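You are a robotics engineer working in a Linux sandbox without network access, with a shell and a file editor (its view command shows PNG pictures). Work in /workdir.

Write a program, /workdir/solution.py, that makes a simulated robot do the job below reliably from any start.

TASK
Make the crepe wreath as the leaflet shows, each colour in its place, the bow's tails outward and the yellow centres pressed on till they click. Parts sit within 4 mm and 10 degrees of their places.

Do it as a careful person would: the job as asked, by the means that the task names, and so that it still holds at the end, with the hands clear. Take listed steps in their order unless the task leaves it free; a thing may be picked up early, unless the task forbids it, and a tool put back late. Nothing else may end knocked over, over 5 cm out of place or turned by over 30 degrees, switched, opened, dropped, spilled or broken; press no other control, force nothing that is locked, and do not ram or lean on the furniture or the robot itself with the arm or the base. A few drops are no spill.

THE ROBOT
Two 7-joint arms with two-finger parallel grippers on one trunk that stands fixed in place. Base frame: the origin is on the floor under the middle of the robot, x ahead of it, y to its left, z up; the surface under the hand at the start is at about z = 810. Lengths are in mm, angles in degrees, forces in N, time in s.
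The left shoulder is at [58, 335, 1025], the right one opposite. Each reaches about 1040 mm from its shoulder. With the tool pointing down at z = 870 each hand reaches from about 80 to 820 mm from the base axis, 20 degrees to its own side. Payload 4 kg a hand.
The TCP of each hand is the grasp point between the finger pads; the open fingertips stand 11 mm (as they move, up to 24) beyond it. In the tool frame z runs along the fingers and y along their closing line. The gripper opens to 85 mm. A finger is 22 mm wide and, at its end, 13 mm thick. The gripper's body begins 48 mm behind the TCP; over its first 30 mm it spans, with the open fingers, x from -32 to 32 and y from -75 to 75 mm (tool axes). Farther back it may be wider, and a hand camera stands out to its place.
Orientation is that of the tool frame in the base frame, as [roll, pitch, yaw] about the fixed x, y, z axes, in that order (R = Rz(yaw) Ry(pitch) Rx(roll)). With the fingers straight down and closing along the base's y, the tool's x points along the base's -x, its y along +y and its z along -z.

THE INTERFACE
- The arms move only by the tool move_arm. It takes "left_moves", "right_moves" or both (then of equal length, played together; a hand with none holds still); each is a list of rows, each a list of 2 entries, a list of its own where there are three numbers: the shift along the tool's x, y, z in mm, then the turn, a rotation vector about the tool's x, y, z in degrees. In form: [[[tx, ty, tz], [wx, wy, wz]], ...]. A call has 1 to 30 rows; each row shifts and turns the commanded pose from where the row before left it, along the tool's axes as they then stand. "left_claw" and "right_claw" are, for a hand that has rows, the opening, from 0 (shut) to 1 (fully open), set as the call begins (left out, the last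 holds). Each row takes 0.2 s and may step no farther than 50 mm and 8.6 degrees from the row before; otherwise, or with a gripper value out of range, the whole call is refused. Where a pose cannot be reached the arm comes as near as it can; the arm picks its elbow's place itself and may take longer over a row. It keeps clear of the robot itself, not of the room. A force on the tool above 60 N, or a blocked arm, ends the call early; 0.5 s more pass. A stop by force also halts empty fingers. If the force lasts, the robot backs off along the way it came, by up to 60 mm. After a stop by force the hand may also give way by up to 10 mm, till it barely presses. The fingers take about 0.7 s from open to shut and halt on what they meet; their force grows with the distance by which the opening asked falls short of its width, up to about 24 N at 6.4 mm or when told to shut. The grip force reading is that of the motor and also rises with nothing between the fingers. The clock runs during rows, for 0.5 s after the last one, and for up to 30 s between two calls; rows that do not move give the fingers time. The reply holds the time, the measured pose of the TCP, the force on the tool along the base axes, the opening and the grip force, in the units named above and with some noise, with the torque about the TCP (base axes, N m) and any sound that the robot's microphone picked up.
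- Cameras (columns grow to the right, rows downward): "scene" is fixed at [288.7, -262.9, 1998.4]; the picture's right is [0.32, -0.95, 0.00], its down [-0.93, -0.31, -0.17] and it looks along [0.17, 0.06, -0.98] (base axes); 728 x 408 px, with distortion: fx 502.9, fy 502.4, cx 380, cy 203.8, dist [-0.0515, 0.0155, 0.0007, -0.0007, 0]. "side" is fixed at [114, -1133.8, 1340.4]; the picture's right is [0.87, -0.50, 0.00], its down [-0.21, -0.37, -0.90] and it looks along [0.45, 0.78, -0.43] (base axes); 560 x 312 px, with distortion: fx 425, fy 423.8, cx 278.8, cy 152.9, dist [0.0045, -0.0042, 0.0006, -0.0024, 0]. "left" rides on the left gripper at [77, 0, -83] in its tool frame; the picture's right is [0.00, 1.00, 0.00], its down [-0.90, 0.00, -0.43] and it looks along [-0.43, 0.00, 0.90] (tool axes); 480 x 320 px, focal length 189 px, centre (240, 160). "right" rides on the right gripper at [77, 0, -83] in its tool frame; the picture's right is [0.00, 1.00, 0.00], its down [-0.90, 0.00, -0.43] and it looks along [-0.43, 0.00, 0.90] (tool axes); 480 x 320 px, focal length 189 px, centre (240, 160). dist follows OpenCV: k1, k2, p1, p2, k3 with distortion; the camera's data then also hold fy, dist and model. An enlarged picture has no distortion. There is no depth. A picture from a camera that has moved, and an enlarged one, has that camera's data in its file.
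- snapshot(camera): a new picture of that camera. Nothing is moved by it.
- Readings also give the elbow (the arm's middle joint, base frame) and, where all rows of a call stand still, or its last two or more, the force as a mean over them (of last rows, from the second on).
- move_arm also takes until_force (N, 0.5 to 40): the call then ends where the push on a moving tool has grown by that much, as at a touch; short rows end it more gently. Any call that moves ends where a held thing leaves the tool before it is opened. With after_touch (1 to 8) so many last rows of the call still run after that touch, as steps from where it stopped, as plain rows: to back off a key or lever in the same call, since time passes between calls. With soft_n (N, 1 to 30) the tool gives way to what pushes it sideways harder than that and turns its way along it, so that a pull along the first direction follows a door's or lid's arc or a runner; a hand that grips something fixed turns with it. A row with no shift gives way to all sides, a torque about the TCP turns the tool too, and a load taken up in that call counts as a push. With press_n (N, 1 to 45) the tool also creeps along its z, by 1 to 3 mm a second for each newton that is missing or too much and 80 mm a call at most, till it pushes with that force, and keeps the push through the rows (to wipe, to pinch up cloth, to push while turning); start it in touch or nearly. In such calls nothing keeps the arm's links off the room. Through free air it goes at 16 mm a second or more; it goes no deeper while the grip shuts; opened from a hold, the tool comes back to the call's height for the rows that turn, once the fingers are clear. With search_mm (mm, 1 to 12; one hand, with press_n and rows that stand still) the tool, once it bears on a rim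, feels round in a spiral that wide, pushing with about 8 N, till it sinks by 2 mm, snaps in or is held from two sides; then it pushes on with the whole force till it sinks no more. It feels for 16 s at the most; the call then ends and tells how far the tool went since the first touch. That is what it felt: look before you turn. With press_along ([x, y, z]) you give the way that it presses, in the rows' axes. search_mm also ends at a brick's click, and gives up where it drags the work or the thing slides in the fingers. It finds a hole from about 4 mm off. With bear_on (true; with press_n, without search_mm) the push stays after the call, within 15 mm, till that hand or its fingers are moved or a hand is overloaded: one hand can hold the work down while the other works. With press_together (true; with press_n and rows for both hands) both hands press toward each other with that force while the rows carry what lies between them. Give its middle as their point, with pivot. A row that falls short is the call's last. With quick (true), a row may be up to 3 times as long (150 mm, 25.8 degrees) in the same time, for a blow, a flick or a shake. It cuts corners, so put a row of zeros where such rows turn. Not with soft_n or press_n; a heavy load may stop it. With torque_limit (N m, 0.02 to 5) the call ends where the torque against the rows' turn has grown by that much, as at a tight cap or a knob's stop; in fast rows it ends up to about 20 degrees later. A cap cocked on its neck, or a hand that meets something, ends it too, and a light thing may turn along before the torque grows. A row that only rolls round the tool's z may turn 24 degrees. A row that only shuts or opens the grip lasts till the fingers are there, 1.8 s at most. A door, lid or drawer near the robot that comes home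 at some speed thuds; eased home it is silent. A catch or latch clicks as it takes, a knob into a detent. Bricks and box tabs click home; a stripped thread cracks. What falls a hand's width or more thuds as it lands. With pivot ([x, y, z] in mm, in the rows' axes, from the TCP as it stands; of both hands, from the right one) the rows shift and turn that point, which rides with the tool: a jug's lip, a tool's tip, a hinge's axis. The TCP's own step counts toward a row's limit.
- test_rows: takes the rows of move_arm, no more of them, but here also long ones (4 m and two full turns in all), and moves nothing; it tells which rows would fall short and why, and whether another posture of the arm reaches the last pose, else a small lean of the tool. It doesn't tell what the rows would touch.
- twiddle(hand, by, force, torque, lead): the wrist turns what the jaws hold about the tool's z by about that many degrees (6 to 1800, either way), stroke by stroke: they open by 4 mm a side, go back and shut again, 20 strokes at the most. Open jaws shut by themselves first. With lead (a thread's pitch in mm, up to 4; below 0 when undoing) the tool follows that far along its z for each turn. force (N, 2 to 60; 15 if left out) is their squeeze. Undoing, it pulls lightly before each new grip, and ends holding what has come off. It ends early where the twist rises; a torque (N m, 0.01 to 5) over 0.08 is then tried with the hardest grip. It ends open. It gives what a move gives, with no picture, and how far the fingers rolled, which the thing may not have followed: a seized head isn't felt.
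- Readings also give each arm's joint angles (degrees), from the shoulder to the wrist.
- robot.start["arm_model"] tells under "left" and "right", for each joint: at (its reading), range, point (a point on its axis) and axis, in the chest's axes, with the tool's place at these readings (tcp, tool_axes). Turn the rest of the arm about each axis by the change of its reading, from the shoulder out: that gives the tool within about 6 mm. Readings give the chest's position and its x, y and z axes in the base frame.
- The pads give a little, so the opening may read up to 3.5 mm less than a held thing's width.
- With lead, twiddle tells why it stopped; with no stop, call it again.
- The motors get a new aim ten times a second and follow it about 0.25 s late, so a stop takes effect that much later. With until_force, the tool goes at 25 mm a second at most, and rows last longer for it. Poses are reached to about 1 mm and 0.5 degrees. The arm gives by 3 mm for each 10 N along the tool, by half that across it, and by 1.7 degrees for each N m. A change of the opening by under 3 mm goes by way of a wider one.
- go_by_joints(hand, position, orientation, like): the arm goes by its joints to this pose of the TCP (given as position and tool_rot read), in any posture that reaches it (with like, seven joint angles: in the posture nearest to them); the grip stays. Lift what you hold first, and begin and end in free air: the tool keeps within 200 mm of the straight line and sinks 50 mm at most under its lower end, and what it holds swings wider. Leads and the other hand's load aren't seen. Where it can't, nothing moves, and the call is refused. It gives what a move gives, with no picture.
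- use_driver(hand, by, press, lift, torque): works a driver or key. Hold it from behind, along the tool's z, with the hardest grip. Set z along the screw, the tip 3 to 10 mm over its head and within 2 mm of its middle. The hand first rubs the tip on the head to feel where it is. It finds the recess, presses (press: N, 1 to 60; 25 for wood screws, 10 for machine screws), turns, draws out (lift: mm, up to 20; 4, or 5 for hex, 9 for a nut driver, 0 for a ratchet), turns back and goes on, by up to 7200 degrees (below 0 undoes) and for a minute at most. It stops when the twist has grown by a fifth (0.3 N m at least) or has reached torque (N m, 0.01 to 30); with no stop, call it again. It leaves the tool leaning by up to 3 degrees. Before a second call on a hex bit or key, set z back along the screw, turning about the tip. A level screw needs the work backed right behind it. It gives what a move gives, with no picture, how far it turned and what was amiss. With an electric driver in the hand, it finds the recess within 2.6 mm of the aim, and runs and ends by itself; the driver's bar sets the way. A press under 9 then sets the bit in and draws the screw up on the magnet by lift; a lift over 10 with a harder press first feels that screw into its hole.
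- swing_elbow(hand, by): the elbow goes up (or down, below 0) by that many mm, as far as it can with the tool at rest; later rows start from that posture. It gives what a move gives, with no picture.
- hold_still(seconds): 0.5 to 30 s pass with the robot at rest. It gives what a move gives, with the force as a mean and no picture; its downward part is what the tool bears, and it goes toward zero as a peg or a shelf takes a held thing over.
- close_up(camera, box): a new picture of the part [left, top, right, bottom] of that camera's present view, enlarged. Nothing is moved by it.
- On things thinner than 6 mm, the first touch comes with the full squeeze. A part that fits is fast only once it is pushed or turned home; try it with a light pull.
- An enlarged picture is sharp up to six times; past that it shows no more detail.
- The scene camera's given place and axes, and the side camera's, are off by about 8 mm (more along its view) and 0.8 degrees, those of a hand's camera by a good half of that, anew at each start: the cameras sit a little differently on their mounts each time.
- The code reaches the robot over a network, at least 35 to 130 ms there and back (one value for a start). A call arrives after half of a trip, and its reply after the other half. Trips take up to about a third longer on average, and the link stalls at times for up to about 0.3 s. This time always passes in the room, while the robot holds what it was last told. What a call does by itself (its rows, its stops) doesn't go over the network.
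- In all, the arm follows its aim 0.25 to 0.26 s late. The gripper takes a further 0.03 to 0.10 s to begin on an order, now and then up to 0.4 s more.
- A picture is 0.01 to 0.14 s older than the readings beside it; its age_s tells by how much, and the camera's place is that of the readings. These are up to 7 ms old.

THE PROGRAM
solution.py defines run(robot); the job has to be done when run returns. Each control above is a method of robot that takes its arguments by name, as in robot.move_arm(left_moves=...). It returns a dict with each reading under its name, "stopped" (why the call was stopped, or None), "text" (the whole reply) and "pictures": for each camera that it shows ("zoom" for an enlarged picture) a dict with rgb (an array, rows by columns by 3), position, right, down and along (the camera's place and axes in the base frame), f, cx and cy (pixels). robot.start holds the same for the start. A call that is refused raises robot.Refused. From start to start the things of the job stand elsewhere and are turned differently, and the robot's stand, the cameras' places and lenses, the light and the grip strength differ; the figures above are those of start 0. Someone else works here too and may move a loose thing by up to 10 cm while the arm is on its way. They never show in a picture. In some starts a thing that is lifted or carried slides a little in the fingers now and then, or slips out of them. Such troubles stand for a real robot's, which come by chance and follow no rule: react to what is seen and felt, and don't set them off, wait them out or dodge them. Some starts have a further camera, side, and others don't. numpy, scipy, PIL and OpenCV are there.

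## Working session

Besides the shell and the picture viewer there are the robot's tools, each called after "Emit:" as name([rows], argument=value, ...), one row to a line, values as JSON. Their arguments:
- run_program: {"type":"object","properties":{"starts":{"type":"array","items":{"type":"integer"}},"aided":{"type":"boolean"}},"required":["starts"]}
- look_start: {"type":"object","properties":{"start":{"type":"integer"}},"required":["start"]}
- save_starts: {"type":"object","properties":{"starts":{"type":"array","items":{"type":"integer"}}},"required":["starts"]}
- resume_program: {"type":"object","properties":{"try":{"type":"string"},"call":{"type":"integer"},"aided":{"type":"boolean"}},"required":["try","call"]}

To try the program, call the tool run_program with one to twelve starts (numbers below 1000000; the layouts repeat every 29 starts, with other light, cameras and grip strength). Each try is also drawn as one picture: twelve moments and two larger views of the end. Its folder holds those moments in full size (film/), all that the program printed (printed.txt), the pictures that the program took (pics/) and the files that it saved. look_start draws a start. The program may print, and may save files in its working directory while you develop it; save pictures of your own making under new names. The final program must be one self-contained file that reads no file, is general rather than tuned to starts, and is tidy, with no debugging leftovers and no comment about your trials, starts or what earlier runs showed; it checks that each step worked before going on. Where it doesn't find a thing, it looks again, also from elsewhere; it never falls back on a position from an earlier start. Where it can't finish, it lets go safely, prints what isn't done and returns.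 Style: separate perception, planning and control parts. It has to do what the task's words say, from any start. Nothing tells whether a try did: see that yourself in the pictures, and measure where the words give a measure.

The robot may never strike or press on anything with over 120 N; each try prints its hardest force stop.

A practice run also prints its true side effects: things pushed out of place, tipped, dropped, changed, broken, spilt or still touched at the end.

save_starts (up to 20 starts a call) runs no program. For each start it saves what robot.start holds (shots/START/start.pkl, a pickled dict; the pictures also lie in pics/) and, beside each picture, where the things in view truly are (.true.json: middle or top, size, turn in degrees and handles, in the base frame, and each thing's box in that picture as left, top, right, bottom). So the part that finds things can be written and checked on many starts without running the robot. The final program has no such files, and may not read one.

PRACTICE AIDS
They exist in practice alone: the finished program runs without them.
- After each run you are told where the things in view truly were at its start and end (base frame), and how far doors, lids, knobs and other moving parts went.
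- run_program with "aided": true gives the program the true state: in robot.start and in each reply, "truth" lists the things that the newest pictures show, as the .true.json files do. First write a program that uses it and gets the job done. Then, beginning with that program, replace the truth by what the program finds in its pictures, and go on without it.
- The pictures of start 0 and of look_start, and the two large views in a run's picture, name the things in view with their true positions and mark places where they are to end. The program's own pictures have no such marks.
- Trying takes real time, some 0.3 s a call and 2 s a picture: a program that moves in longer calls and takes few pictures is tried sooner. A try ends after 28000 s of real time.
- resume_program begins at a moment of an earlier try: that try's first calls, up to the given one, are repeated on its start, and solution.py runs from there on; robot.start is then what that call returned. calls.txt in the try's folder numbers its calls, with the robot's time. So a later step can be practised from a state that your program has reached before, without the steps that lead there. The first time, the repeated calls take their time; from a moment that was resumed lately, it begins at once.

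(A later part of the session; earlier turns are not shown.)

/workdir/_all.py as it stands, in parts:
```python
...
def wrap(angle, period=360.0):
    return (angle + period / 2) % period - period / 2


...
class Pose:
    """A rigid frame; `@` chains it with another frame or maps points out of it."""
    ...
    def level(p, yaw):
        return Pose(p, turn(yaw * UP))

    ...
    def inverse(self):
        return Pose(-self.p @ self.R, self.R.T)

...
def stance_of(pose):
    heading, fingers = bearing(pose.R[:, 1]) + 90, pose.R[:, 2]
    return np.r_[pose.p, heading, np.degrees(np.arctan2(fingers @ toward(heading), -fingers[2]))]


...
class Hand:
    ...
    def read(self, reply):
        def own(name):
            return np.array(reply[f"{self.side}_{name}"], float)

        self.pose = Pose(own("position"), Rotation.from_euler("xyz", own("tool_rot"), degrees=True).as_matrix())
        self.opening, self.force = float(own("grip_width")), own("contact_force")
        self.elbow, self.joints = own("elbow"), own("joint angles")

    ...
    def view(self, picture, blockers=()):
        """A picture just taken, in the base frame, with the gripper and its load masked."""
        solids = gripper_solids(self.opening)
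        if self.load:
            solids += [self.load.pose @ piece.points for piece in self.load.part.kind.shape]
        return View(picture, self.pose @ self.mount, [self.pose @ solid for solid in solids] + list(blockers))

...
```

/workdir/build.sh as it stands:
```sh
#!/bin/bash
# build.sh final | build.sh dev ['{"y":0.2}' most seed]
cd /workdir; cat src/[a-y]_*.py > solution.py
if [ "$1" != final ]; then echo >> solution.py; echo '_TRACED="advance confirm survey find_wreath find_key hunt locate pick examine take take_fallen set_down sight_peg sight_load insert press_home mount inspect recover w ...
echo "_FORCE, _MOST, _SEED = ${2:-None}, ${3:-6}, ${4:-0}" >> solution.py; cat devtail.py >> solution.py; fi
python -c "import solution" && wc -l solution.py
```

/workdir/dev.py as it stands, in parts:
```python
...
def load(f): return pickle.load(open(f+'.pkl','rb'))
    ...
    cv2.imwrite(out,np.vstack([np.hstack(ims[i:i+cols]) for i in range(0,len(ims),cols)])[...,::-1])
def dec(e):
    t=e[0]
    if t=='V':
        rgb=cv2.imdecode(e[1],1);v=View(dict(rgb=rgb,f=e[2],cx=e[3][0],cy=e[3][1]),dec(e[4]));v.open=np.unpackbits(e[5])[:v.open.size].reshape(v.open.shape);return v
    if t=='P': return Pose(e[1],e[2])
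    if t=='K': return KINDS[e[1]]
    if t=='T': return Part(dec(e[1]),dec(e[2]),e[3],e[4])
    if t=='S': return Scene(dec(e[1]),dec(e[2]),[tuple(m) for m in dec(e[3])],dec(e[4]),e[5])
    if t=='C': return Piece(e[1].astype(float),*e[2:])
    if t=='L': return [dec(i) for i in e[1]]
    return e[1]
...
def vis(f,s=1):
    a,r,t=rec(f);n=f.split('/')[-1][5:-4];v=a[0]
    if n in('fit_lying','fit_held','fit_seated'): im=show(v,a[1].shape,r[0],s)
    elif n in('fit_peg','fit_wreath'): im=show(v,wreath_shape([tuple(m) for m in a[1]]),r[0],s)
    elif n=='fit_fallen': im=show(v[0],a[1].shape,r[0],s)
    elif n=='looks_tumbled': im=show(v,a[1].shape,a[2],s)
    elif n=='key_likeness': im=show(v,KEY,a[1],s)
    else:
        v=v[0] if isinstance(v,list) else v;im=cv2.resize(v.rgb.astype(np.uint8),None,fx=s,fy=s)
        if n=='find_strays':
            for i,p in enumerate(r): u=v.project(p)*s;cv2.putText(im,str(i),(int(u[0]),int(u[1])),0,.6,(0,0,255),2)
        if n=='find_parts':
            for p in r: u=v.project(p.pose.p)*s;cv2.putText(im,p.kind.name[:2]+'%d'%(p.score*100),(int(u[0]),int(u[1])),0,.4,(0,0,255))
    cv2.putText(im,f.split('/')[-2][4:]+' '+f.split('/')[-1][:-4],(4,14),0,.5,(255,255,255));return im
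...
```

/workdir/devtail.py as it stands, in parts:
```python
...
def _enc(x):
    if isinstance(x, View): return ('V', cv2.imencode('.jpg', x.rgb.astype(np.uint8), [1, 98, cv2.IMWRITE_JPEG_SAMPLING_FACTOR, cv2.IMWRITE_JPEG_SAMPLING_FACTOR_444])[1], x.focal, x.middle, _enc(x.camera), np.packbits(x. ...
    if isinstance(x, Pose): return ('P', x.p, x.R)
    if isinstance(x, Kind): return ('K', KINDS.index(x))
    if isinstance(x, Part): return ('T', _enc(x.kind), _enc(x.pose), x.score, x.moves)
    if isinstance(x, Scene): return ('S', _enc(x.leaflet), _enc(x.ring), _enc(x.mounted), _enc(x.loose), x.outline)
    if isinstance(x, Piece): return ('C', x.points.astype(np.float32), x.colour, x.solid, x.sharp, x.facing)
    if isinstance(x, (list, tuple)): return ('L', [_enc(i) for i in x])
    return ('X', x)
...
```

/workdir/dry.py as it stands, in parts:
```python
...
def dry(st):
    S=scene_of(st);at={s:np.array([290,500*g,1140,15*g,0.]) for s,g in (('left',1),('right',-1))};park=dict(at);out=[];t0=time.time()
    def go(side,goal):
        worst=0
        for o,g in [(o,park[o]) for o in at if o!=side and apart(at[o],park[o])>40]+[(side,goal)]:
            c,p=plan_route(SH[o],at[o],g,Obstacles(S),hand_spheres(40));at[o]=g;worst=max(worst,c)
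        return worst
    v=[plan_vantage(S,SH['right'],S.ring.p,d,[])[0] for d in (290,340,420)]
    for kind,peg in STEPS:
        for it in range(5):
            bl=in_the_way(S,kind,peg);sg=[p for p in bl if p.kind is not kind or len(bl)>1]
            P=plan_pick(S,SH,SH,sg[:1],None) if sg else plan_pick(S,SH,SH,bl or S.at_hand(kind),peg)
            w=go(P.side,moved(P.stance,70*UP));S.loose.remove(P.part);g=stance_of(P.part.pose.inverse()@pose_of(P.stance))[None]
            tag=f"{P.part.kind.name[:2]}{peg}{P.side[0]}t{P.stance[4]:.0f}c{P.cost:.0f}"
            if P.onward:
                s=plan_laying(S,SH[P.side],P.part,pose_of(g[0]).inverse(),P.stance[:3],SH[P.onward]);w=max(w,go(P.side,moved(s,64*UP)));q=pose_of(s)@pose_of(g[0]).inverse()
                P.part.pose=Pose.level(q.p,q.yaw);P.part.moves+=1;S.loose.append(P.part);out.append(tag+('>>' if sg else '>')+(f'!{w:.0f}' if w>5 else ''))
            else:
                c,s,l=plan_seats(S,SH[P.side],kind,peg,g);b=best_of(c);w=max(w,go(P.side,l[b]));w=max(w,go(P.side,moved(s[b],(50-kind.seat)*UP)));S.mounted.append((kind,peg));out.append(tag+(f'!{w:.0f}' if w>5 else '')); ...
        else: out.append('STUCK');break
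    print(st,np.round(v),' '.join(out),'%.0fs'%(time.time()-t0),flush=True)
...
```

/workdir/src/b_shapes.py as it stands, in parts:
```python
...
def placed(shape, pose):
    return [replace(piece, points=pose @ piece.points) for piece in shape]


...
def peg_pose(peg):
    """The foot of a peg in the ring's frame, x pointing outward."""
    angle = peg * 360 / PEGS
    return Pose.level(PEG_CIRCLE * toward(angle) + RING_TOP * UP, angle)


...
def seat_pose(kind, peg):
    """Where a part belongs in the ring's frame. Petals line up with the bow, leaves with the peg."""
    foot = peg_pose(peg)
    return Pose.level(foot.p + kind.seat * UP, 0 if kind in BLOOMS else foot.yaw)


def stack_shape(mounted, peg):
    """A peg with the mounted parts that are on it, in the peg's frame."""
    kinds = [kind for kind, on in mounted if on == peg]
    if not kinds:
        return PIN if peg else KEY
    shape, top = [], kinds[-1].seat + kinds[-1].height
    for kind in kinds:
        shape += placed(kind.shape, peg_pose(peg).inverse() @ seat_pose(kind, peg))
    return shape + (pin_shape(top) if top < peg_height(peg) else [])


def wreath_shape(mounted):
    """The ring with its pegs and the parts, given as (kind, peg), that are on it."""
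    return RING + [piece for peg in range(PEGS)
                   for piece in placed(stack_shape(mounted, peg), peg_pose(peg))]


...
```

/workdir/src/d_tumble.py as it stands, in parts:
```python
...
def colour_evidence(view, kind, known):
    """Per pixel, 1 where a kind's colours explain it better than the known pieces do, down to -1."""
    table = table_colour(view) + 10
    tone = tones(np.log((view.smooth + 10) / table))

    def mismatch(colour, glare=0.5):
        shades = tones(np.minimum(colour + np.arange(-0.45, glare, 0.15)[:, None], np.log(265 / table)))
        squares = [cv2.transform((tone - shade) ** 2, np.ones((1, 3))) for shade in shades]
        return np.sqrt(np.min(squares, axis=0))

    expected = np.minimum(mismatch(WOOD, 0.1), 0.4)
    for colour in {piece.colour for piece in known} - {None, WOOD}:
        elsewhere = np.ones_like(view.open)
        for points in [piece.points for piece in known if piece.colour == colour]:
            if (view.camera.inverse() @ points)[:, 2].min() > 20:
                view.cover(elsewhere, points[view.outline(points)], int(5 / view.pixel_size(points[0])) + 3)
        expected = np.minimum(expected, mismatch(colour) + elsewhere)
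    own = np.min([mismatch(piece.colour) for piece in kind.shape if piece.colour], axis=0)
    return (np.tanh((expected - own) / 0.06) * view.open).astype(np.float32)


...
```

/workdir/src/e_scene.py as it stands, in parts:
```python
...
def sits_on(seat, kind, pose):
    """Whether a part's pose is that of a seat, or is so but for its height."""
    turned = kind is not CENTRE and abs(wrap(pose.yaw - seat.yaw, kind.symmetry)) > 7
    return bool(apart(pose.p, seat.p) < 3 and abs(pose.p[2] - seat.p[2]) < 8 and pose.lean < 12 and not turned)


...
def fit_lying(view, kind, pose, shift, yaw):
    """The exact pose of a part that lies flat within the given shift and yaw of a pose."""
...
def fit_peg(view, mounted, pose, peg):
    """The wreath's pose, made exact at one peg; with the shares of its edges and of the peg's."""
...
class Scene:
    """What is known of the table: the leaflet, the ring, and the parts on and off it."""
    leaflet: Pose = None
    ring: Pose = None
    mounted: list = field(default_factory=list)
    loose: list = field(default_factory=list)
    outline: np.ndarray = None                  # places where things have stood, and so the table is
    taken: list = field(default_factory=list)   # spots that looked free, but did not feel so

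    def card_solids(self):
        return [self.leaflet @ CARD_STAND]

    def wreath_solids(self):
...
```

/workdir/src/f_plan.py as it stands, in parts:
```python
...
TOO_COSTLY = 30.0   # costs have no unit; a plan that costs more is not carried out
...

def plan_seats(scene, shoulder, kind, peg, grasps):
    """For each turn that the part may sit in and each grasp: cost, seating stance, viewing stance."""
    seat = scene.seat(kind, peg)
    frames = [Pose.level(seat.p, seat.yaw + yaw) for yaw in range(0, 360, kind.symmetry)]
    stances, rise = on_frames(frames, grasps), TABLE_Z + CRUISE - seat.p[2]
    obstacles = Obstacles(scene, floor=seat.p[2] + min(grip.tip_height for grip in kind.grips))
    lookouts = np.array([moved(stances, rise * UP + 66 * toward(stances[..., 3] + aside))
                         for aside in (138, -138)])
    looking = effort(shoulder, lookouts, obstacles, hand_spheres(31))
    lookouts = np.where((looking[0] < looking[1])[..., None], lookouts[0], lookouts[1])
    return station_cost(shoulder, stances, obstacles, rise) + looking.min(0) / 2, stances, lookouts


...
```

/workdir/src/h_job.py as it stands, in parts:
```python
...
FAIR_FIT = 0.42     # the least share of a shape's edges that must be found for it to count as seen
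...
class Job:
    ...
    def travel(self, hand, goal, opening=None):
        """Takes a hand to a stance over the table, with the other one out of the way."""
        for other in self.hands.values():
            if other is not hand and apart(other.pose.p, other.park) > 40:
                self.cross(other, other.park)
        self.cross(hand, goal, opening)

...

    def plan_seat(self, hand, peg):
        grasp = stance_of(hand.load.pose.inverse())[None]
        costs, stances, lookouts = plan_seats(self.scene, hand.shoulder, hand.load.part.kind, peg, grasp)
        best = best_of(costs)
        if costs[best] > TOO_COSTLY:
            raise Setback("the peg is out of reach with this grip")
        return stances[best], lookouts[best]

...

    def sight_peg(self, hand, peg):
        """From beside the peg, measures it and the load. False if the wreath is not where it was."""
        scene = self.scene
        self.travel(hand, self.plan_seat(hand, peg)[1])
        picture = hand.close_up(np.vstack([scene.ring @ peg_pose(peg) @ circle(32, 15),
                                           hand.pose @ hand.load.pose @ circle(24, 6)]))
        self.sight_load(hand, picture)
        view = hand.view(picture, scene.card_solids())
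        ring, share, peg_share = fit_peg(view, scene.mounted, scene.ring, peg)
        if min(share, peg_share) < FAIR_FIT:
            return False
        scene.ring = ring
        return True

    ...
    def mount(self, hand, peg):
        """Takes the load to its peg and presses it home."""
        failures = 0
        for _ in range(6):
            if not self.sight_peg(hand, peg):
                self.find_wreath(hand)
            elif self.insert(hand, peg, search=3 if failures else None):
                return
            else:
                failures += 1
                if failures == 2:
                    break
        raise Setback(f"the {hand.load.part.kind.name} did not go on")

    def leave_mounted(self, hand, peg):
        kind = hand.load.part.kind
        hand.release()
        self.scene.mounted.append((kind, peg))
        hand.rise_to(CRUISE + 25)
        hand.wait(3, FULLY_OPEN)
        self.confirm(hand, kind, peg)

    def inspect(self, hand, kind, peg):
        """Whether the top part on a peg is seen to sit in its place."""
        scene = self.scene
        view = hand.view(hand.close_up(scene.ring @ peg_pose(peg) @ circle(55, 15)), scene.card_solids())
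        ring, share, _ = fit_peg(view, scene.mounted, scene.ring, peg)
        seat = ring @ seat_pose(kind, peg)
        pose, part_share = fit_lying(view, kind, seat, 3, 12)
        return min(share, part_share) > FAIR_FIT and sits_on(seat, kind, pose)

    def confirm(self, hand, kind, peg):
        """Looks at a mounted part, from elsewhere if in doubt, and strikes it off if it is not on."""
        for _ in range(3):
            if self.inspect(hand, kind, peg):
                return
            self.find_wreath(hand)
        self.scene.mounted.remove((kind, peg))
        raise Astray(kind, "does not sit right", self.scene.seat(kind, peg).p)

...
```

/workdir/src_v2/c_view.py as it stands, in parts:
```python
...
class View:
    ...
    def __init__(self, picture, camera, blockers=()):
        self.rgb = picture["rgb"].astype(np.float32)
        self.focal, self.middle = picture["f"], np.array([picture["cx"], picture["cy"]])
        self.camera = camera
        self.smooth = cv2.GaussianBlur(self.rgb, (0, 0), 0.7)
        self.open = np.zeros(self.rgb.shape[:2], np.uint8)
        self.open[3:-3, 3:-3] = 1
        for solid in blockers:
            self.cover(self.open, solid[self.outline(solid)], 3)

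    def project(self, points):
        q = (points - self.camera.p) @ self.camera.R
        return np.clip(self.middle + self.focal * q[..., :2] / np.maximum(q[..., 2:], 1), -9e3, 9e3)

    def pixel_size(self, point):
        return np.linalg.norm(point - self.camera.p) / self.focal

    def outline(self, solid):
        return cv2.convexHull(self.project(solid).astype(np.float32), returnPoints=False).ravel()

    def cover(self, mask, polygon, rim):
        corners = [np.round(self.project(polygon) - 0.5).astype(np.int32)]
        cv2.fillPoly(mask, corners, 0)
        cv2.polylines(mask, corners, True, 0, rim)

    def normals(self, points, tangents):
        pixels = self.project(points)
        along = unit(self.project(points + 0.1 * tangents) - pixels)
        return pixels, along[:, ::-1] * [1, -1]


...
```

View /workdir/m.png

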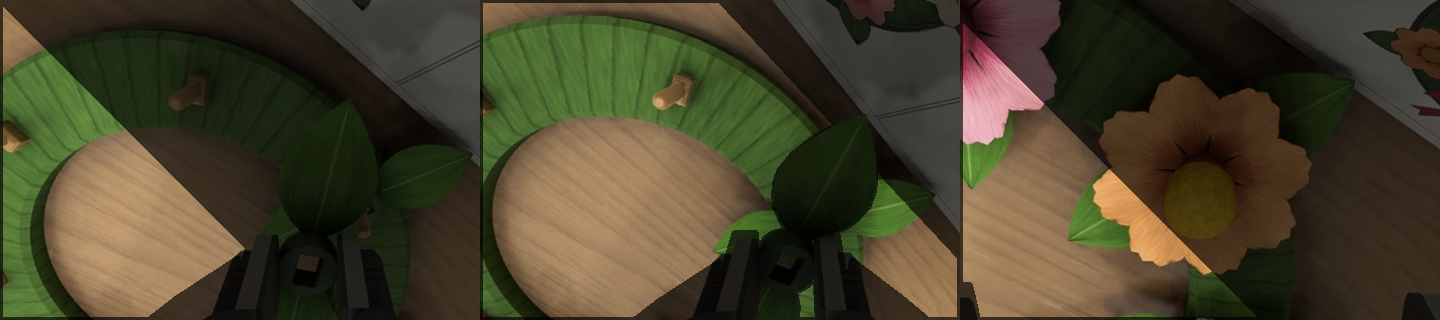

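```bash
cd /workdir; python - <<'E'
def sub(p,*pairs):
    s=open(p).read()
    for a,b in zip(pairs[::2],pairs[1::2]):
        assert s.count(a)==1,(p,a,s.count(a))
        s=s.replace(a,b)
    open(p,'w').write(s)
open('ed.py','w').write('''def sub(p,*pairs):
    s=open(p).read()
    for a,b in zip(pairs[::2],pairs[1::2]):
        assert s.count(a)==1,(p,a,s.count(a))
        s=s.replace(a,b)
    open(p,'w').write(s)
''')
sub('src/c_view.py','''            self.cover(self.open, solid[self.outline(solid)], 3)
''','''            self.hide(self.open, solid, 3)
''','-9e3, 9e3)','-3e4, 3e4)','''    def normals(self''','''    def hide(self, mask, solid, rim):
        """Blanks out a convex solid, cut off where it comes near the camera or passes behind it."""
        depth = (solid - self.camera.p) @ self.camera.R[:, 2] - 20
        before, behind = depth > 0, depth <= 0
        shares = depth[before, None] / (depth[before, None] - depth[behind])
        cuts = solid[before, None] + shares[..., None] * (solid[behind] - solid[before, None])
        solid = np.vstack([solid[before], cuts.reshape(-1, 3)])
        if len(solid):
            self.cover(mask, solid[self.outline(solid)], rim)

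    def normals(self''')
sub('src/d_tumble.py','''            if (view.camera.inverse() @ points)[:, 2].min() > 20:
                view.cover(elsewhere, points[view.outline(points)], int(5 / view.pixel_size(points[0])) + 3)
''','''            view.hide(elsewhere, points, int(5 / view.pixel_size(points[0])) + 3)
''')
sub('src/b_shapes.py','''        shape += placed(kind.shape, peg_pose(peg).inverse() @ seat_pose(kind, peg))
''','''        spin = Pose.level((0, 0, 0), mounted[kind, peg])
        shape += placed(kind.shape, peg_pose(peg).inverse() @ seat_pose(kind, peg) @ spin)
''','''    """The ring with its pegs and the parts, given as (kind, peg), that are on it."""''',
'''    """The ring with its pegs and the parts on it, given as {(kind, peg): turn against its seat}."""''')
sub('src/e_scene.py','mounted: list = field(default_factory=list)','mounted: dict = field(default_factory=dict)',
'''    """Whether a part's pose is that of a seat, or is so but for its height."""''','''    """Whether a part is on a seat's peg, turned the right way, and at most a push from home."""''')
sub('src/f_plan.py','def plan_seats(scene, shoulder, kind, peg, grasps):','def plan_seats(scene, shoulder, kind, peg, grasps, other_side=False):',
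'''    lookouts = np.where((looking[0] < looking[1])[..., None], lookouts[0], lookouts[1])
''','''    first = (looking[0] < looking[1]) != (other_side & (looking.max(0) < TOO_COSTLY / 3))
    lookouts = np.where(first[..., None], lookouts[0], lookouts[1])
''')
sub('src/h_job.py','''    def plan_seat(self, hand, peg):
        grasp = stance_of(hand.load.pose.inverse())[None]
        costs, stances, lookouts = plan_seats(self.scene, hand.shoulder, hand.load.part.kind, peg, grasp)
''','''    def plan_seat(self, hand, peg, other_side=False):
        kind, grasp = hand.load.part.kind, stance_of(hand.load.pose.inverse())[None]
        costs, stances, lookouts = plan_seats(self.scene, hand.shoulder, kind, peg, grasp, other_side)
''','def sight_peg(self, hand, peg):','def sight_peg(self, hand, peg, other_side):',
'self.travel(hand, self.plan_seat(hand, peg)[1])','self.travel(hand, self.plan_seat(hand, peg, other_side)[1])',
'''        for _ in range(6):
            if not self.sight_peg(hand, peg):''','''        for attempt in range(5):
            if not self.sight_peg(hand, peg, other_side=attempt % 2 == 1):''',
'self.scene.mounted.append((kind, peg))','self.scene.mounted[kind, peg] = 0.0',
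'self.scene.mounted.remove((kind, peg))','del self.scene.mounted[kind, peg]',
'''        ring, share, _ = fit_peg(view, scene.mounted, scene.ring, peg)
        seat = ring @ seat_pose(kind, peg)
        pose, part_share = fit_lying(view, kind, seat, 3, 12)
        return min(share, part_share) > FAIR_FIT and sits_on(seat, kind, pose)
''','''        pose, part_share = fit_lying(view, kind, scene.seat(kind, peg), 5, 12)
        scene.mounted[kind, peg] = wrap(pose.yaw - scene.seat(kind, peg).yaw, kind.symmetry)
        ring, share, _ = fit_peg(view, scene.mounted, scene.ring, peg)
        return min(share, part_share) > FAIR_FIT and sits_on(ring @ seat_pose(kind, peg), kind, pose)
''')
sub('devtail.py',"    if isinstance(x, (list, tuple)): return ('L',","    if isinstance(x, dict): return ('D', [(_enc(k), v) for k, v in x.items()])\n    if isinstance(x, (list, tuple)): return ('L',")
sub('dev.py',"[tuple(m) for m in dec(e[3])]","asdict(dec(e[3]))","    if t=='L':","    if t=='D': return {tuple(dec(k)):v for k,v in e[1]}\n    if t=='L':","wreath_shape([tuple(m) for m in a[1]])","wreath_shape(asdict(a[1]))",
"def dec(e):","def asdict(m): return m if isinstance(m,dict) else {tuple(k):0. for k in m}\ndef dec(e):")
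sub('dry.py',"S.mounted.append((kind,peg))","S.mounted[kind,peg]=0.")
E
grep -n "mounted" src/*.py | grep -v "def \|wreath_shape\|stack_shape" | cut -c1-150
./build.sh dev '{"b":0.3,"l":0.07,"p":0.07,"w":0.07,"o":0.07,"y":0.12}' 7 0
```

```text
src/b_shapes.py:176:    """A peg with the mounted parts that are on it, in the peg's frame."""
src/b_shapes.py:177:    kinds = [kind for kind, on in mounted if on == peg]
src/b_shapes.py:182:        spin = Pose.level((0, 0, 0), mounted[kind, peg])
src/e_scene.py:81:        found += Chart(view, view.camera.p, 620, 20 if mounted else 12).spot(shape, turns, 0.3, 0.55)
src/e_scene.py:88:    if mounted:
src/e_scene.py:124:    mounted: dict = field(default_factory=dict)
src/e_scene.py:145:        return [step for step in STEPS if step not in self.mounted]
src/h_job.py:87:        ring = spot_wreath(views(scene.card_solids()), scene.mounted)[1]
src/h_job.py:110:            rough = spot_wreath([hand.view(hand.snapshot(), scene.card_solids())], scene.mounted)[1]
src/h_job.py:114:            scene.ring, share = fit_wreath(view, scene.mounted, rough)
src/h_job.py:116:            if share > 0.55 and in_view > 0.8 and (scene.mounted or self.find_key(hand)):
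src/h_job.py:155:        seats = [scene.seat(*step) for step in scene.mounted if step[0] is kind]
src/h_job.py:280:        ring, share, peg_share = fit_peg(view, scene.mounted, scene.ring, peg)
src/h_job.py:333:        self.scene.mounted[kind, peg] = 0.0
src/h_job.py:343:        scene.mounted[kind, peg] = wrap(pose.yaw - scene.seat(kind, peg).yaw, kind.symmetry)
src/h_job.py:344:        ring, share, _ = fit_peg(view, scene.mounted, scene.ring, peg)
src/h_job.py:348:        """Looks at a mounted part, from elsewhere if in doubt, and strikes it off if it is not on."""
src/h_job.py:353:        del self.scene.mounted[kind, peg]
src/h_job.py:404:            self.leave_mounted(hand, peg)
2098 solution.py
```

Emit:
run_program(starts=[27,1,2,4,7,11])

```text
start 27: the program ran to its end; ended at 1401 s after 729 calls; force stops 0; side effects: none; picture: runs/016_start27/film.png
truly, at the start (base frame, mm): wreath ring middle [558.0, -250.0, 832.0], turned -90.0 degrees; leaf pair middle [344.0, -467.0, 814.0], turned -21.0 degrees; pink crepe bloom middle [372.0, -210.0, 816.0], turned -77.0 degrees; leaf pair middle [371.0, -613.0, 814.0], turned -64.0 degrees; white crepe bloom middle [444.0, 98.0, 816.0], turned -18.0 degrees; leaf pair middle [597.0, -471.0, 814.0], turned -87.0 degrees; orange crepe bloom middle [574.0, 17.0, 816.0], turned -158.0 degrees; leaf pair middle [422.0, -761.0, 814.0], turned 168.0 degrees; pink crepe bloom middle [701.0, 166.0, 816.0], turned -176.0 degrees; leaf pair middle [504.0, -605.0, 814.0], turned -31.0 degrees; white crepe bloom middle [420.0, -48.0, 816.0], turned -110.0 degrees; leaf pair middle [564.0, -733.0, 814.0], turned 93.0 degrees; orange crepe bloom middle [676.0, 272.0, 816.0], turned 114.0 degrees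; crepe bow middle [760.0, -517.0, 820.0], turned -4.0 degrees; small flower centre middle [665.0, -43.0, 817.0], turned -119.0 degrees; small flower centre middle [573.0, 140.0, 817.0], turned 157.0 degrees
truly, at the end (base frame, mm): wreath ring middle [560.0, -249.0, 832.0], turned -90.0 degrees; leaf pair middle [650.0, -206.0, 828.0], turned 27.0 degrees; pink crepe bloom middle [498.0, -328.0, 839.0], turned -135.0 degrees; leaf pair middle [650.0, -292.0, 828.0], turned -27.0 degrees; white crepe bloom middle [582.0, -347.0, 839.0], turned -89.0 degrees; leaf pair middle [582.0, -346.0, 828.0], turned -78.0 degrees; orange crepe bloom middle [650.0, -293.0, 839.0], turned -135.0 degrees; leaf pair middle [582.0, -151.0, 828.0], turned -102.0 degrees; pink crepe bloom middle [650.0, -205.0, 839.0], turned -179.0 degrees; leaf pair middle [498.0, -327.0, 828.0], turned 51.0 degrees; white crepe bloom middle [582.0, -151.0, 839.0], turned -134.0 degrees; leaf pair middle [497.0, -171.0, 828.0], turned 128.0 degrees; orange crepe bloom middle [497.0, -171.0, 839.0], turned 91.0 degrees; crepe bow middle [440.0, -250.0, 834.0], turned -180.0 degrees; small flower centre middle [497.0, -171.0, 853.0], turned -130.0 degrees; small flower centre middle [582.0, -152.0, 853.0], turned 47.0 degrees
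dev: mounted 19 real 1586 cpu 400 117:the fingers missed the bow; 122:the bow has been moved; F; 268:the leaf pair slipped; F; 350:the leaf pair slipped; 507:the leaf pair slipped; F; 590:the pink bloom slipped; F; 700:the white bloom slipped; F; 1092:the yellow centre slipped; F; 1173:the yellow centre slipped; F; 1296:the yellow centre slipped

start 1: the program ran to its end; ended at 1155 s after 608 calls; force stops 0; side effects: none; picture: runs/016_start1/film.png
truly, at the start (base frame, mm): wreath ring middle [575.0, -302.0, 832.0], turned -93.0 degrees; leaf pair middle [391.0, -447.0, 814.0], turned -115.0 degrees; pink crepe bloom middle [400.0, -94.0, 816.0], turned -71.0 degrees; leaf pair middle [492.0, -540.0, 814.0], turned -89.0 degrees; white crepe bloom middle [528.0, 80.0, 816.0], turned 85.0 degrees; leaf pair middle [572.0, -501.0, 814.0], turned -116.0 degrees; orange crepe bloom middle [638.0, 24.0, 816.0], turned 81.0 degrees; leaf pair middle [253.0, -571.0, 814.0], turned -64.0 degrees; pink crepe bloom middle [700.0, 168.0, 816.0], turned -151.0 degrees; leaf pair middle [393.0, -774.0, 814.0], turned -170.0 degrees; white crepe bloom middle [625.0, -88.0, 816.0], turned 27.0 degrees; leaf pair middle [596.0, -846.0, 814.0], turned -168.0 degrees; orange crepe bloom middle [540.0, 207.0, 816.0], turned 179.0 degrees; crepe bow middle [687.0, -575.0, 820.0], turned 23.0 degrees; small flower centre middle [508.0, -49.0, 817.0], turned -97.0 degrees; small flower centre middle [603.0, 143.0, 817.0], turned -21.0 degrees
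truly, at the end (base frame, mm): wreath ring middle [575.0, -302.0, 832.0], turned -93.0 degrees; leaf pair middle [667.0, -263.0, 828.0], turned -156.0 degrees; pink crepe bloom middle [509.0, -377.0, 839.0], turned -93.0 degrees; leaf pair middle [663.0, -350.0, 828.0], turned -29.0 degrees; white crepe bloom middle [593.0, -401.0, 839.0], turned 41.0 degrees; leaf pair middle [593.0, -401.0, 828.0], turned -80.0 degrees; orange crepe bloom middle [663.0, -350.0, 839.0], turned 42.0 degrees; leaf pair middle [602.0, -207.0, 828.0], turned 74.0 degrees; pink crepe bloom middle [667.0, -264.0, 839.0], turned 178.0 degrees; leaf pair middle [509.0, -377.0, 828.0], turned -135.0 degrees; white crepe bloom middle [602.0, -206.0, 839.0], turned -3.0 degrees; leaf pair middle [517.0, -221.0, 828.0], turned -54.0 degrees; orange crepe bloom middle [516.0, -221.0, 839.0], turned 177.0 degrees; crepe bow middle [455.0, -296.0, 834.0], turned 177.0 degrees; small flower centre middle [509.0, -378.0, 853.0], turned -138.0 degrees; small flower centre middle [602.0, -206.0, 853.0], turned -53.0 degrees
dev: mounted 19 real 1329 cpu 314 F; 192:the leaf pair slipped; F; 277:the leaf pair slipped; 372:sight_load; 518:sight_load; 585:sight_load; 660:the orange bloom slipped; F; 730:the orange bloom slipped; F; 1022:the yellow centre slipped

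start 2: the program ran to its end; ended at 1246 s after 670 calls; force stops 0; side effects: none; picture: runs/016_start2/film.png
truly, at the start (base frame, mm): wreath ring middle [658.0, -200.0, 832.0], turned -90.0 degrees; leaf pair middle [657.0, -372.0, 814.0], turned 172.0 degrees; pink crepe bloom middle [702.0, 191.0, 816.0], turned -149.0 degrees; leaf pair middle [574.0, -698.0, 814.0], turned 160.0 degrees; white crepe bloom middle [459.0, -40.0, 816.0], turned 56.0 degrees; leaf pair middle [757.0, -644.0, 814.0], turned 93.0 degrees; orange crepe bloom middle [928.0, 142.0, 816.0], turned -78.0 degrees; leaf pair middle [460.0, -312.0, 814.0], turned -7.0 degrees; pink crepe bloom middle [576.0, 138.0, 816.0], turned -166.0 degrees; leaf pair middle [601.0, -545.0, 814.0], turned -105.0 degrees; white crepe bloom middle [683.0, 14.0, 816.0], turned -102.0 degrees; leaf pair middle [687.0, -480.0, 814.0], turned -117.0 degrees; orange crepe bloom middle [471.0, -196.0, 816.0], turned -4.0 degrees; crepe bow middle [788.0, -468.0, 820.0], turned 171.0 degrees; small flower centre middle [590.0, -15.0, 817.0], turned 77.0 degrees; small flower centre middle [718.0, 108.0, 817.0], turned -114.0 degrees
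truly, at the end (base frame, mm): wreath ring middle [660.0, -199.0, 832.0], turned -90.0 degrees; leaf pair middle [751.0, -241.0, 828.0], turned 154.0 degrees; pink crepe bloom middle [750.0, -155.0, 839.0], turned -179.0 degrees; leaf pair middle [750.0, -154.0, 828.0], turned -154.0 degrees; white crepe bloom middle [682.0, -297.0, 839.0], turned 47.0 degrees; leaf pair middle [597.0, -121.0, 828.0], turned 129.0 degrees; orange crepe bloom middle [597.0, -120.0, 839.0], turned -179.0 degrees; leaf pair middle [598.0, -277.0, 828.0], turned 56.0 degrees; pink crepe bloom middle [598.0, -278.0, 839.0], turned -177.0 degrees; leaf pair middle [683.0, -296.0, 828.0], turned -77.0 degrees; white crepe bloom middle [682.0, -101.0, 839.0], turned -89.0 degrees; leaf pair middle [681.0, -101.0, 828.0], turned -100.0 degrees; orange crepe bloom middle [750.0, -241.0, 839.0], turned -90.0 degrees; crepe bow middle [540.0, -200.0, 834.0], turned -180.0 degrees; small flower centre middle [750.0, -242.0, 853.0], turned 27.0 degrees; small flower centre middle [597.0, -121.0, 853.0], turned -135.0 degrees
dev: mounted 19 real 1443 cpu 325 F; 162:the leaf pair slipped; F; 508:the orange bloom slipped; F; 800:the yellow centre slipped; F; 905:the yellow centre slipped; F; 1038:the yellow centre slipped

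start 4: the program ran to its end; ended at 954 s after 544 calls; force stops 0; side effects: none; picture: runs/016_start4/film.png
truly, at the start (base frame, mm): wreath ring middle [645.0, -269.0, 832.0], turned -2.0 degrees; leaf pair middle [457.0, -389.0, 814.0], turned -103.0 degrees; pink crepe bloom middle [524.0, -79.0, 816.0], turned -46.0 degrees; leaf pair middle [555.0, -481.0, 814.0], turned -90.0 degrees; white crepe bloom middle [509.0, 67.0, 816.0], turned 18.0 degrees; leaf pair middle [629.0, -487.0, 814.0], turned 91.0 degrees; orange crepe bloom middle [713.0, 65.0, 816.0], turned -56.0 degrees; leaf pair middle [739.0, -643.0, 814.0], turned 84.0 degrees; pink crepe bloom middle [634.0, 267.0, 816.0], turned 46.0 degrees; leaf pair middle [632.0, -767.0, 814.0], turned -29.0 degrees; white crepe bloom middle [700.0, -51.0, 816.0], turned -32.0 degrees; leaf pair middle [627.0, -615.0, 814.0], turned -148.0 degrees; orange crepe bloom middle [367.0, -87.0, 816.0], turned -114.0 degrees; crepe bow middle [728.0, -496.0, 820.0], turned 97.0 degrees; small flower centre middle [515.0, 212.0, 817.0], turned 161.0 degrees; small flower centre middle [792.0, 155.0, 817.0], turned 79.0 degrees
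truly, at the end (base frame, mm): wreath ring middle [645.0, -269.0, 832.0], turned -3.0 degrees; leaf pair middle [549.0, -242.0, 828.0], turned -17.0 degrees; pink crepe bloom middle [721.0, -334.0, 839.0], turned -93.0 degrees; leaf pair middle [721.0, -335.0, 828.0], turned -43.0 degrees; white crepe bloom middle [744.0, -251.0, 840.0], turned 0.0 degrees; leaf pair middle [607.0, -177.0, 828.0], turned 113.0 degrees; orange crepe bloom middle [564.0, -327.0, 839.0], turned -93.0 degrees; leaf pair middle [565.0, -327.0, 828.0], turned 36.0 degrees; pink crepe bloom middle [606.0, -177.0, 839.0], turned -3.0 degrees; leaf pair middle [744.0, -251.0, 829.0], turned 14.0 degrees; white crepe bloom middle [549.0, -242.0, 839.0], turned -48.0 degrees; leaf pair middle [693.0, -180.0, 828.0], turned -118.0 degrees; orange crepe bloom middle [693.0, -181.0, 839.0], turned -139.0 degrees; crepe bow middle [640.0, -388.0, 834.0], turned -93.0 degrees; small flower centre middle [549.0, -242.0, 853.0], turned 130.0 degrees; small flower centre middle [564.0, -327.0, 853.0], turned 15.0 degrees
dev: mounted 19 real 1135 cpu 237 F; 307:the leaf pair slipped; 573:sight_load; F; 840:the yellow centre slipped

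start 7: the program ran to its end; ended at 1453 s after 629 calls; force stops 0; side effects: none; picture: runs/016_start7/film.png
truly, at the start (base frame, mm): wreath ring middle [571.0, -280.0, 832.0], turned -176.0 degrees; leaf pair middle [360.0, -405.0, 814.0], turned 171.0 degrees; pink crepe bloom middle [414.0, -80.0, 816.0], turned -107.0 degrees; leaf pair middle [237.0, -633.0, 814.0], turned -2.0 degrees; white crepe bloom middle [499.0, 271.0, 816.0], turned -73.0 degrees; leaf pair middle [519.0, -497.0, 814.0], turned -74.0 degrees; orange crepe bloom middle [619.0, 257.0, 816.0], turned 168.0 degrees; leaf pair middle [353.0, -550.0, 814.0], turned 23.0 degrees; pink crepe bloom middle [497.0, 160.0, 816.0], turned -106.0 degrees; leaf pair middle [627.0, -510.0, 814.0], turned 175.0 degrees; white crepe bloom middle [540.0, -49.0, 816.0], turned -36.0 degrees; leaf pair middle [406.0, -698.0, 814.0], turned 25.0 degrees; orange crepe bloom middle [354.0, -249.0, 816.0], turned 174.0 degrees; crepe bow middle [765.0, -544.0, 820.0], turned -161.0 degrees; small flower centre middle [534.0, 59.0, 817.0], turned 155.0 degrees; small flower centre middle [677.0, 56.0, 817.0], turned 63.0 degrees
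truly, at the end (base frame, mm): wreath ring middle [572.0, -279.0, 832.0], turned -176.0 degrees; leaf pair middle [476.0, -308.0, 828.0], turned -163.0 degrees; pink crepe bloom middle [620.0, -367.0, 839.0], turned -124.0 degrees; leaf pair middle [670.0, -295.0, 828.0], turned -9.0 degrees; white crepe bloom middle [671.0, -295.0, 839.0], turned -131.0 degrees; leaf pair middle [621.0, -366.0, 828.0], turned -57.0 degrees; orange crepe bloom middle [645.0, -212.0, 839.0], turned 94.0 degrees; leaf pair middle [646.0, -212.0, 828.0], turned 43.0 degrees; pink crepe bloom middle [489.0, -222.0, 839.0], turned -131.0 degrees; leaf pair middle [490.0, -222.0, 828.0], turned 145.0 degrees; white crepe bloom middle [476.0, -308.0, 839.0], turned -85.0 degrees; leaf pair middle [534.0, -372.0, 828.0], turned 69.0 degrees; orange crepe bloom middle [534.0, -372.0, 839.0], turned 139.0 degrees; crepe bow middle [564.0, -160.0, 834.0], turned 94.0 degrees; small flower centre middle [476.0, -308.0, 853.0], turned 111.0 degrees; small flower centre middle [677.0, 56.0, 817.0], turned 63.0 degrees
Gave up: the yellow centre could not be gripped as it lies. Not done: yellow centre on peg 5, yellow centre on peg 6
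dev: mounted 17 real 1825 cpu 657 F; 140:the leaf pair slipped; F; 781:the yellow centre slipped; F; 870:the yellow centre slipped; 894:the yellow centre could not be gripped as it lies; 950:the yellow centre could not be gripped as it lies; 1002:the yellow centre could not be gripped as it lies; 1049:locate; 1074:locate; 1106:the yellow centre could not be gripped as it lies; 1158:the yellow centre could not be gripped as it lies; 1213:the yellow centre could not be gripped as it lies; 1272:locate; 1305:the yellow centre could not be gripped as it lies; 1362:the yellow centre could not be gripped as it lies; 1419:the yellow centre could not be gripped as it lies

start 11: the program ran to its end; ended at 1523 s after 760 calls; force stops 0; side effects: none; picture: runs/016_start11/film.png
truly, at the start (base frame, mm): wreath ring middle [688.0, -194.0, 832.0], turned -97.0 degrees; leaf pair middle [530.0, -416.0, 814.0], turned -79.0 degrees; pink crepe bloom middle [816.0, 199.0, 816.0], turned 11.0 degrees; leaf pair middle [602.0, -450.0, 814.0], turned -79.0 degrees; white crepe bloom middle [674.0, 280.0, 816.0], turned -141.0 degrees; leaf pair middle [663.0, -589.0, 814.0], turned 18.0 degrees; orange crepe bloom middle [751.0, 31.0, 816.0], turned 79.0 degrees; leaf pair middle [444.0, -282.0, 814.0], turned -103.0 degrees; pink crepe bloom middle [564.0, 42.0, 816.0], turned -92.0 degrees; leaf pair middle [524.0, -636.0, 814.0], turned 0.0 degrees; white crepe bloom middle [579.0, 160.0, 816.0], turned -34.0 degrees; leaf pair middle [429.0, -517.0, 814.0], turned 79.0 degrees; orange crepe bloom middle [446.0, -134.0, 816.0], turned -28.0 degrees; crepe bow middle [705.0, -478.0, 820.0], turned 179.0 degrees; small flower centre middle [668.0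, 65.0, 817.0], turned 28.0 degrees; small flower centre middle [417.0, 107.0, 817.0], turned 78.0 degrees
truly, at the end (base frame, mm): wreath ring middle [692.0, -193.0, 832.0], turned -97.0 degrees; leaf pair middle [639.0, -108.0, 828.0], turned -62.0 degrees; pink crepe bloom middle [787.0, -160.0, 839.0], turned 83.0 degrees; leaf pair middle [776.0, -246.0, 828.0], turned -33.0 degrees; white crepe bloom middle [726.0, -99.0, 839.0], turned -142.0 degrees; leaf pair middle [787.0, -161.0, 828.0], turned 19.0 degrees; orange crepe bloom middle [640.0, -108.0, 839.0], turned 128.0 degrees; leaf pair middle [726.0, -99.0, 828.0], turned -110.0 degrees; pink crepe bloom middle [621.0, -263.0, 839.0], turned -142.0 degrees; leaf pair middle [620.0, -262.0, 828.0], turned 45.0 degrees; white crepe bloom middle [702.0, -292.0, 839.0], turned -94.0 degrees; leaf pair middle [702.0, -292.0, 828.0], turned 100.0 degrees; orange crepe bloom middle [776.0, -247.0, 839.0], turned -53.0 degrees; crepe bow middle [573.0, -179.0, 834.0], turned 174.0 degrees; small flower centre middle [776.0, -247.0, 853.0], turned 12.0 degrees; small flower centre middle [702.0, -292.0, 853.0], turned 34.0 degrees
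dev: mounted 19 real 1803 cpu 533 375:the fingers missed the white bloom; 380:the white bloom has been moved; F; 405:the white bloom slipped; 476:the white bloom could not be gripped as it lies; F; 535:the white bloom slipped; F; 748:the pink bloom slipped; 806:the pink bloom could not be gripped as it lies; F; 975:the orange bloom slipped; F; 1126:the yellow centre slipped; F; 1298:the yellow centre slipped; F; 1374:the yellow centre slipped
```

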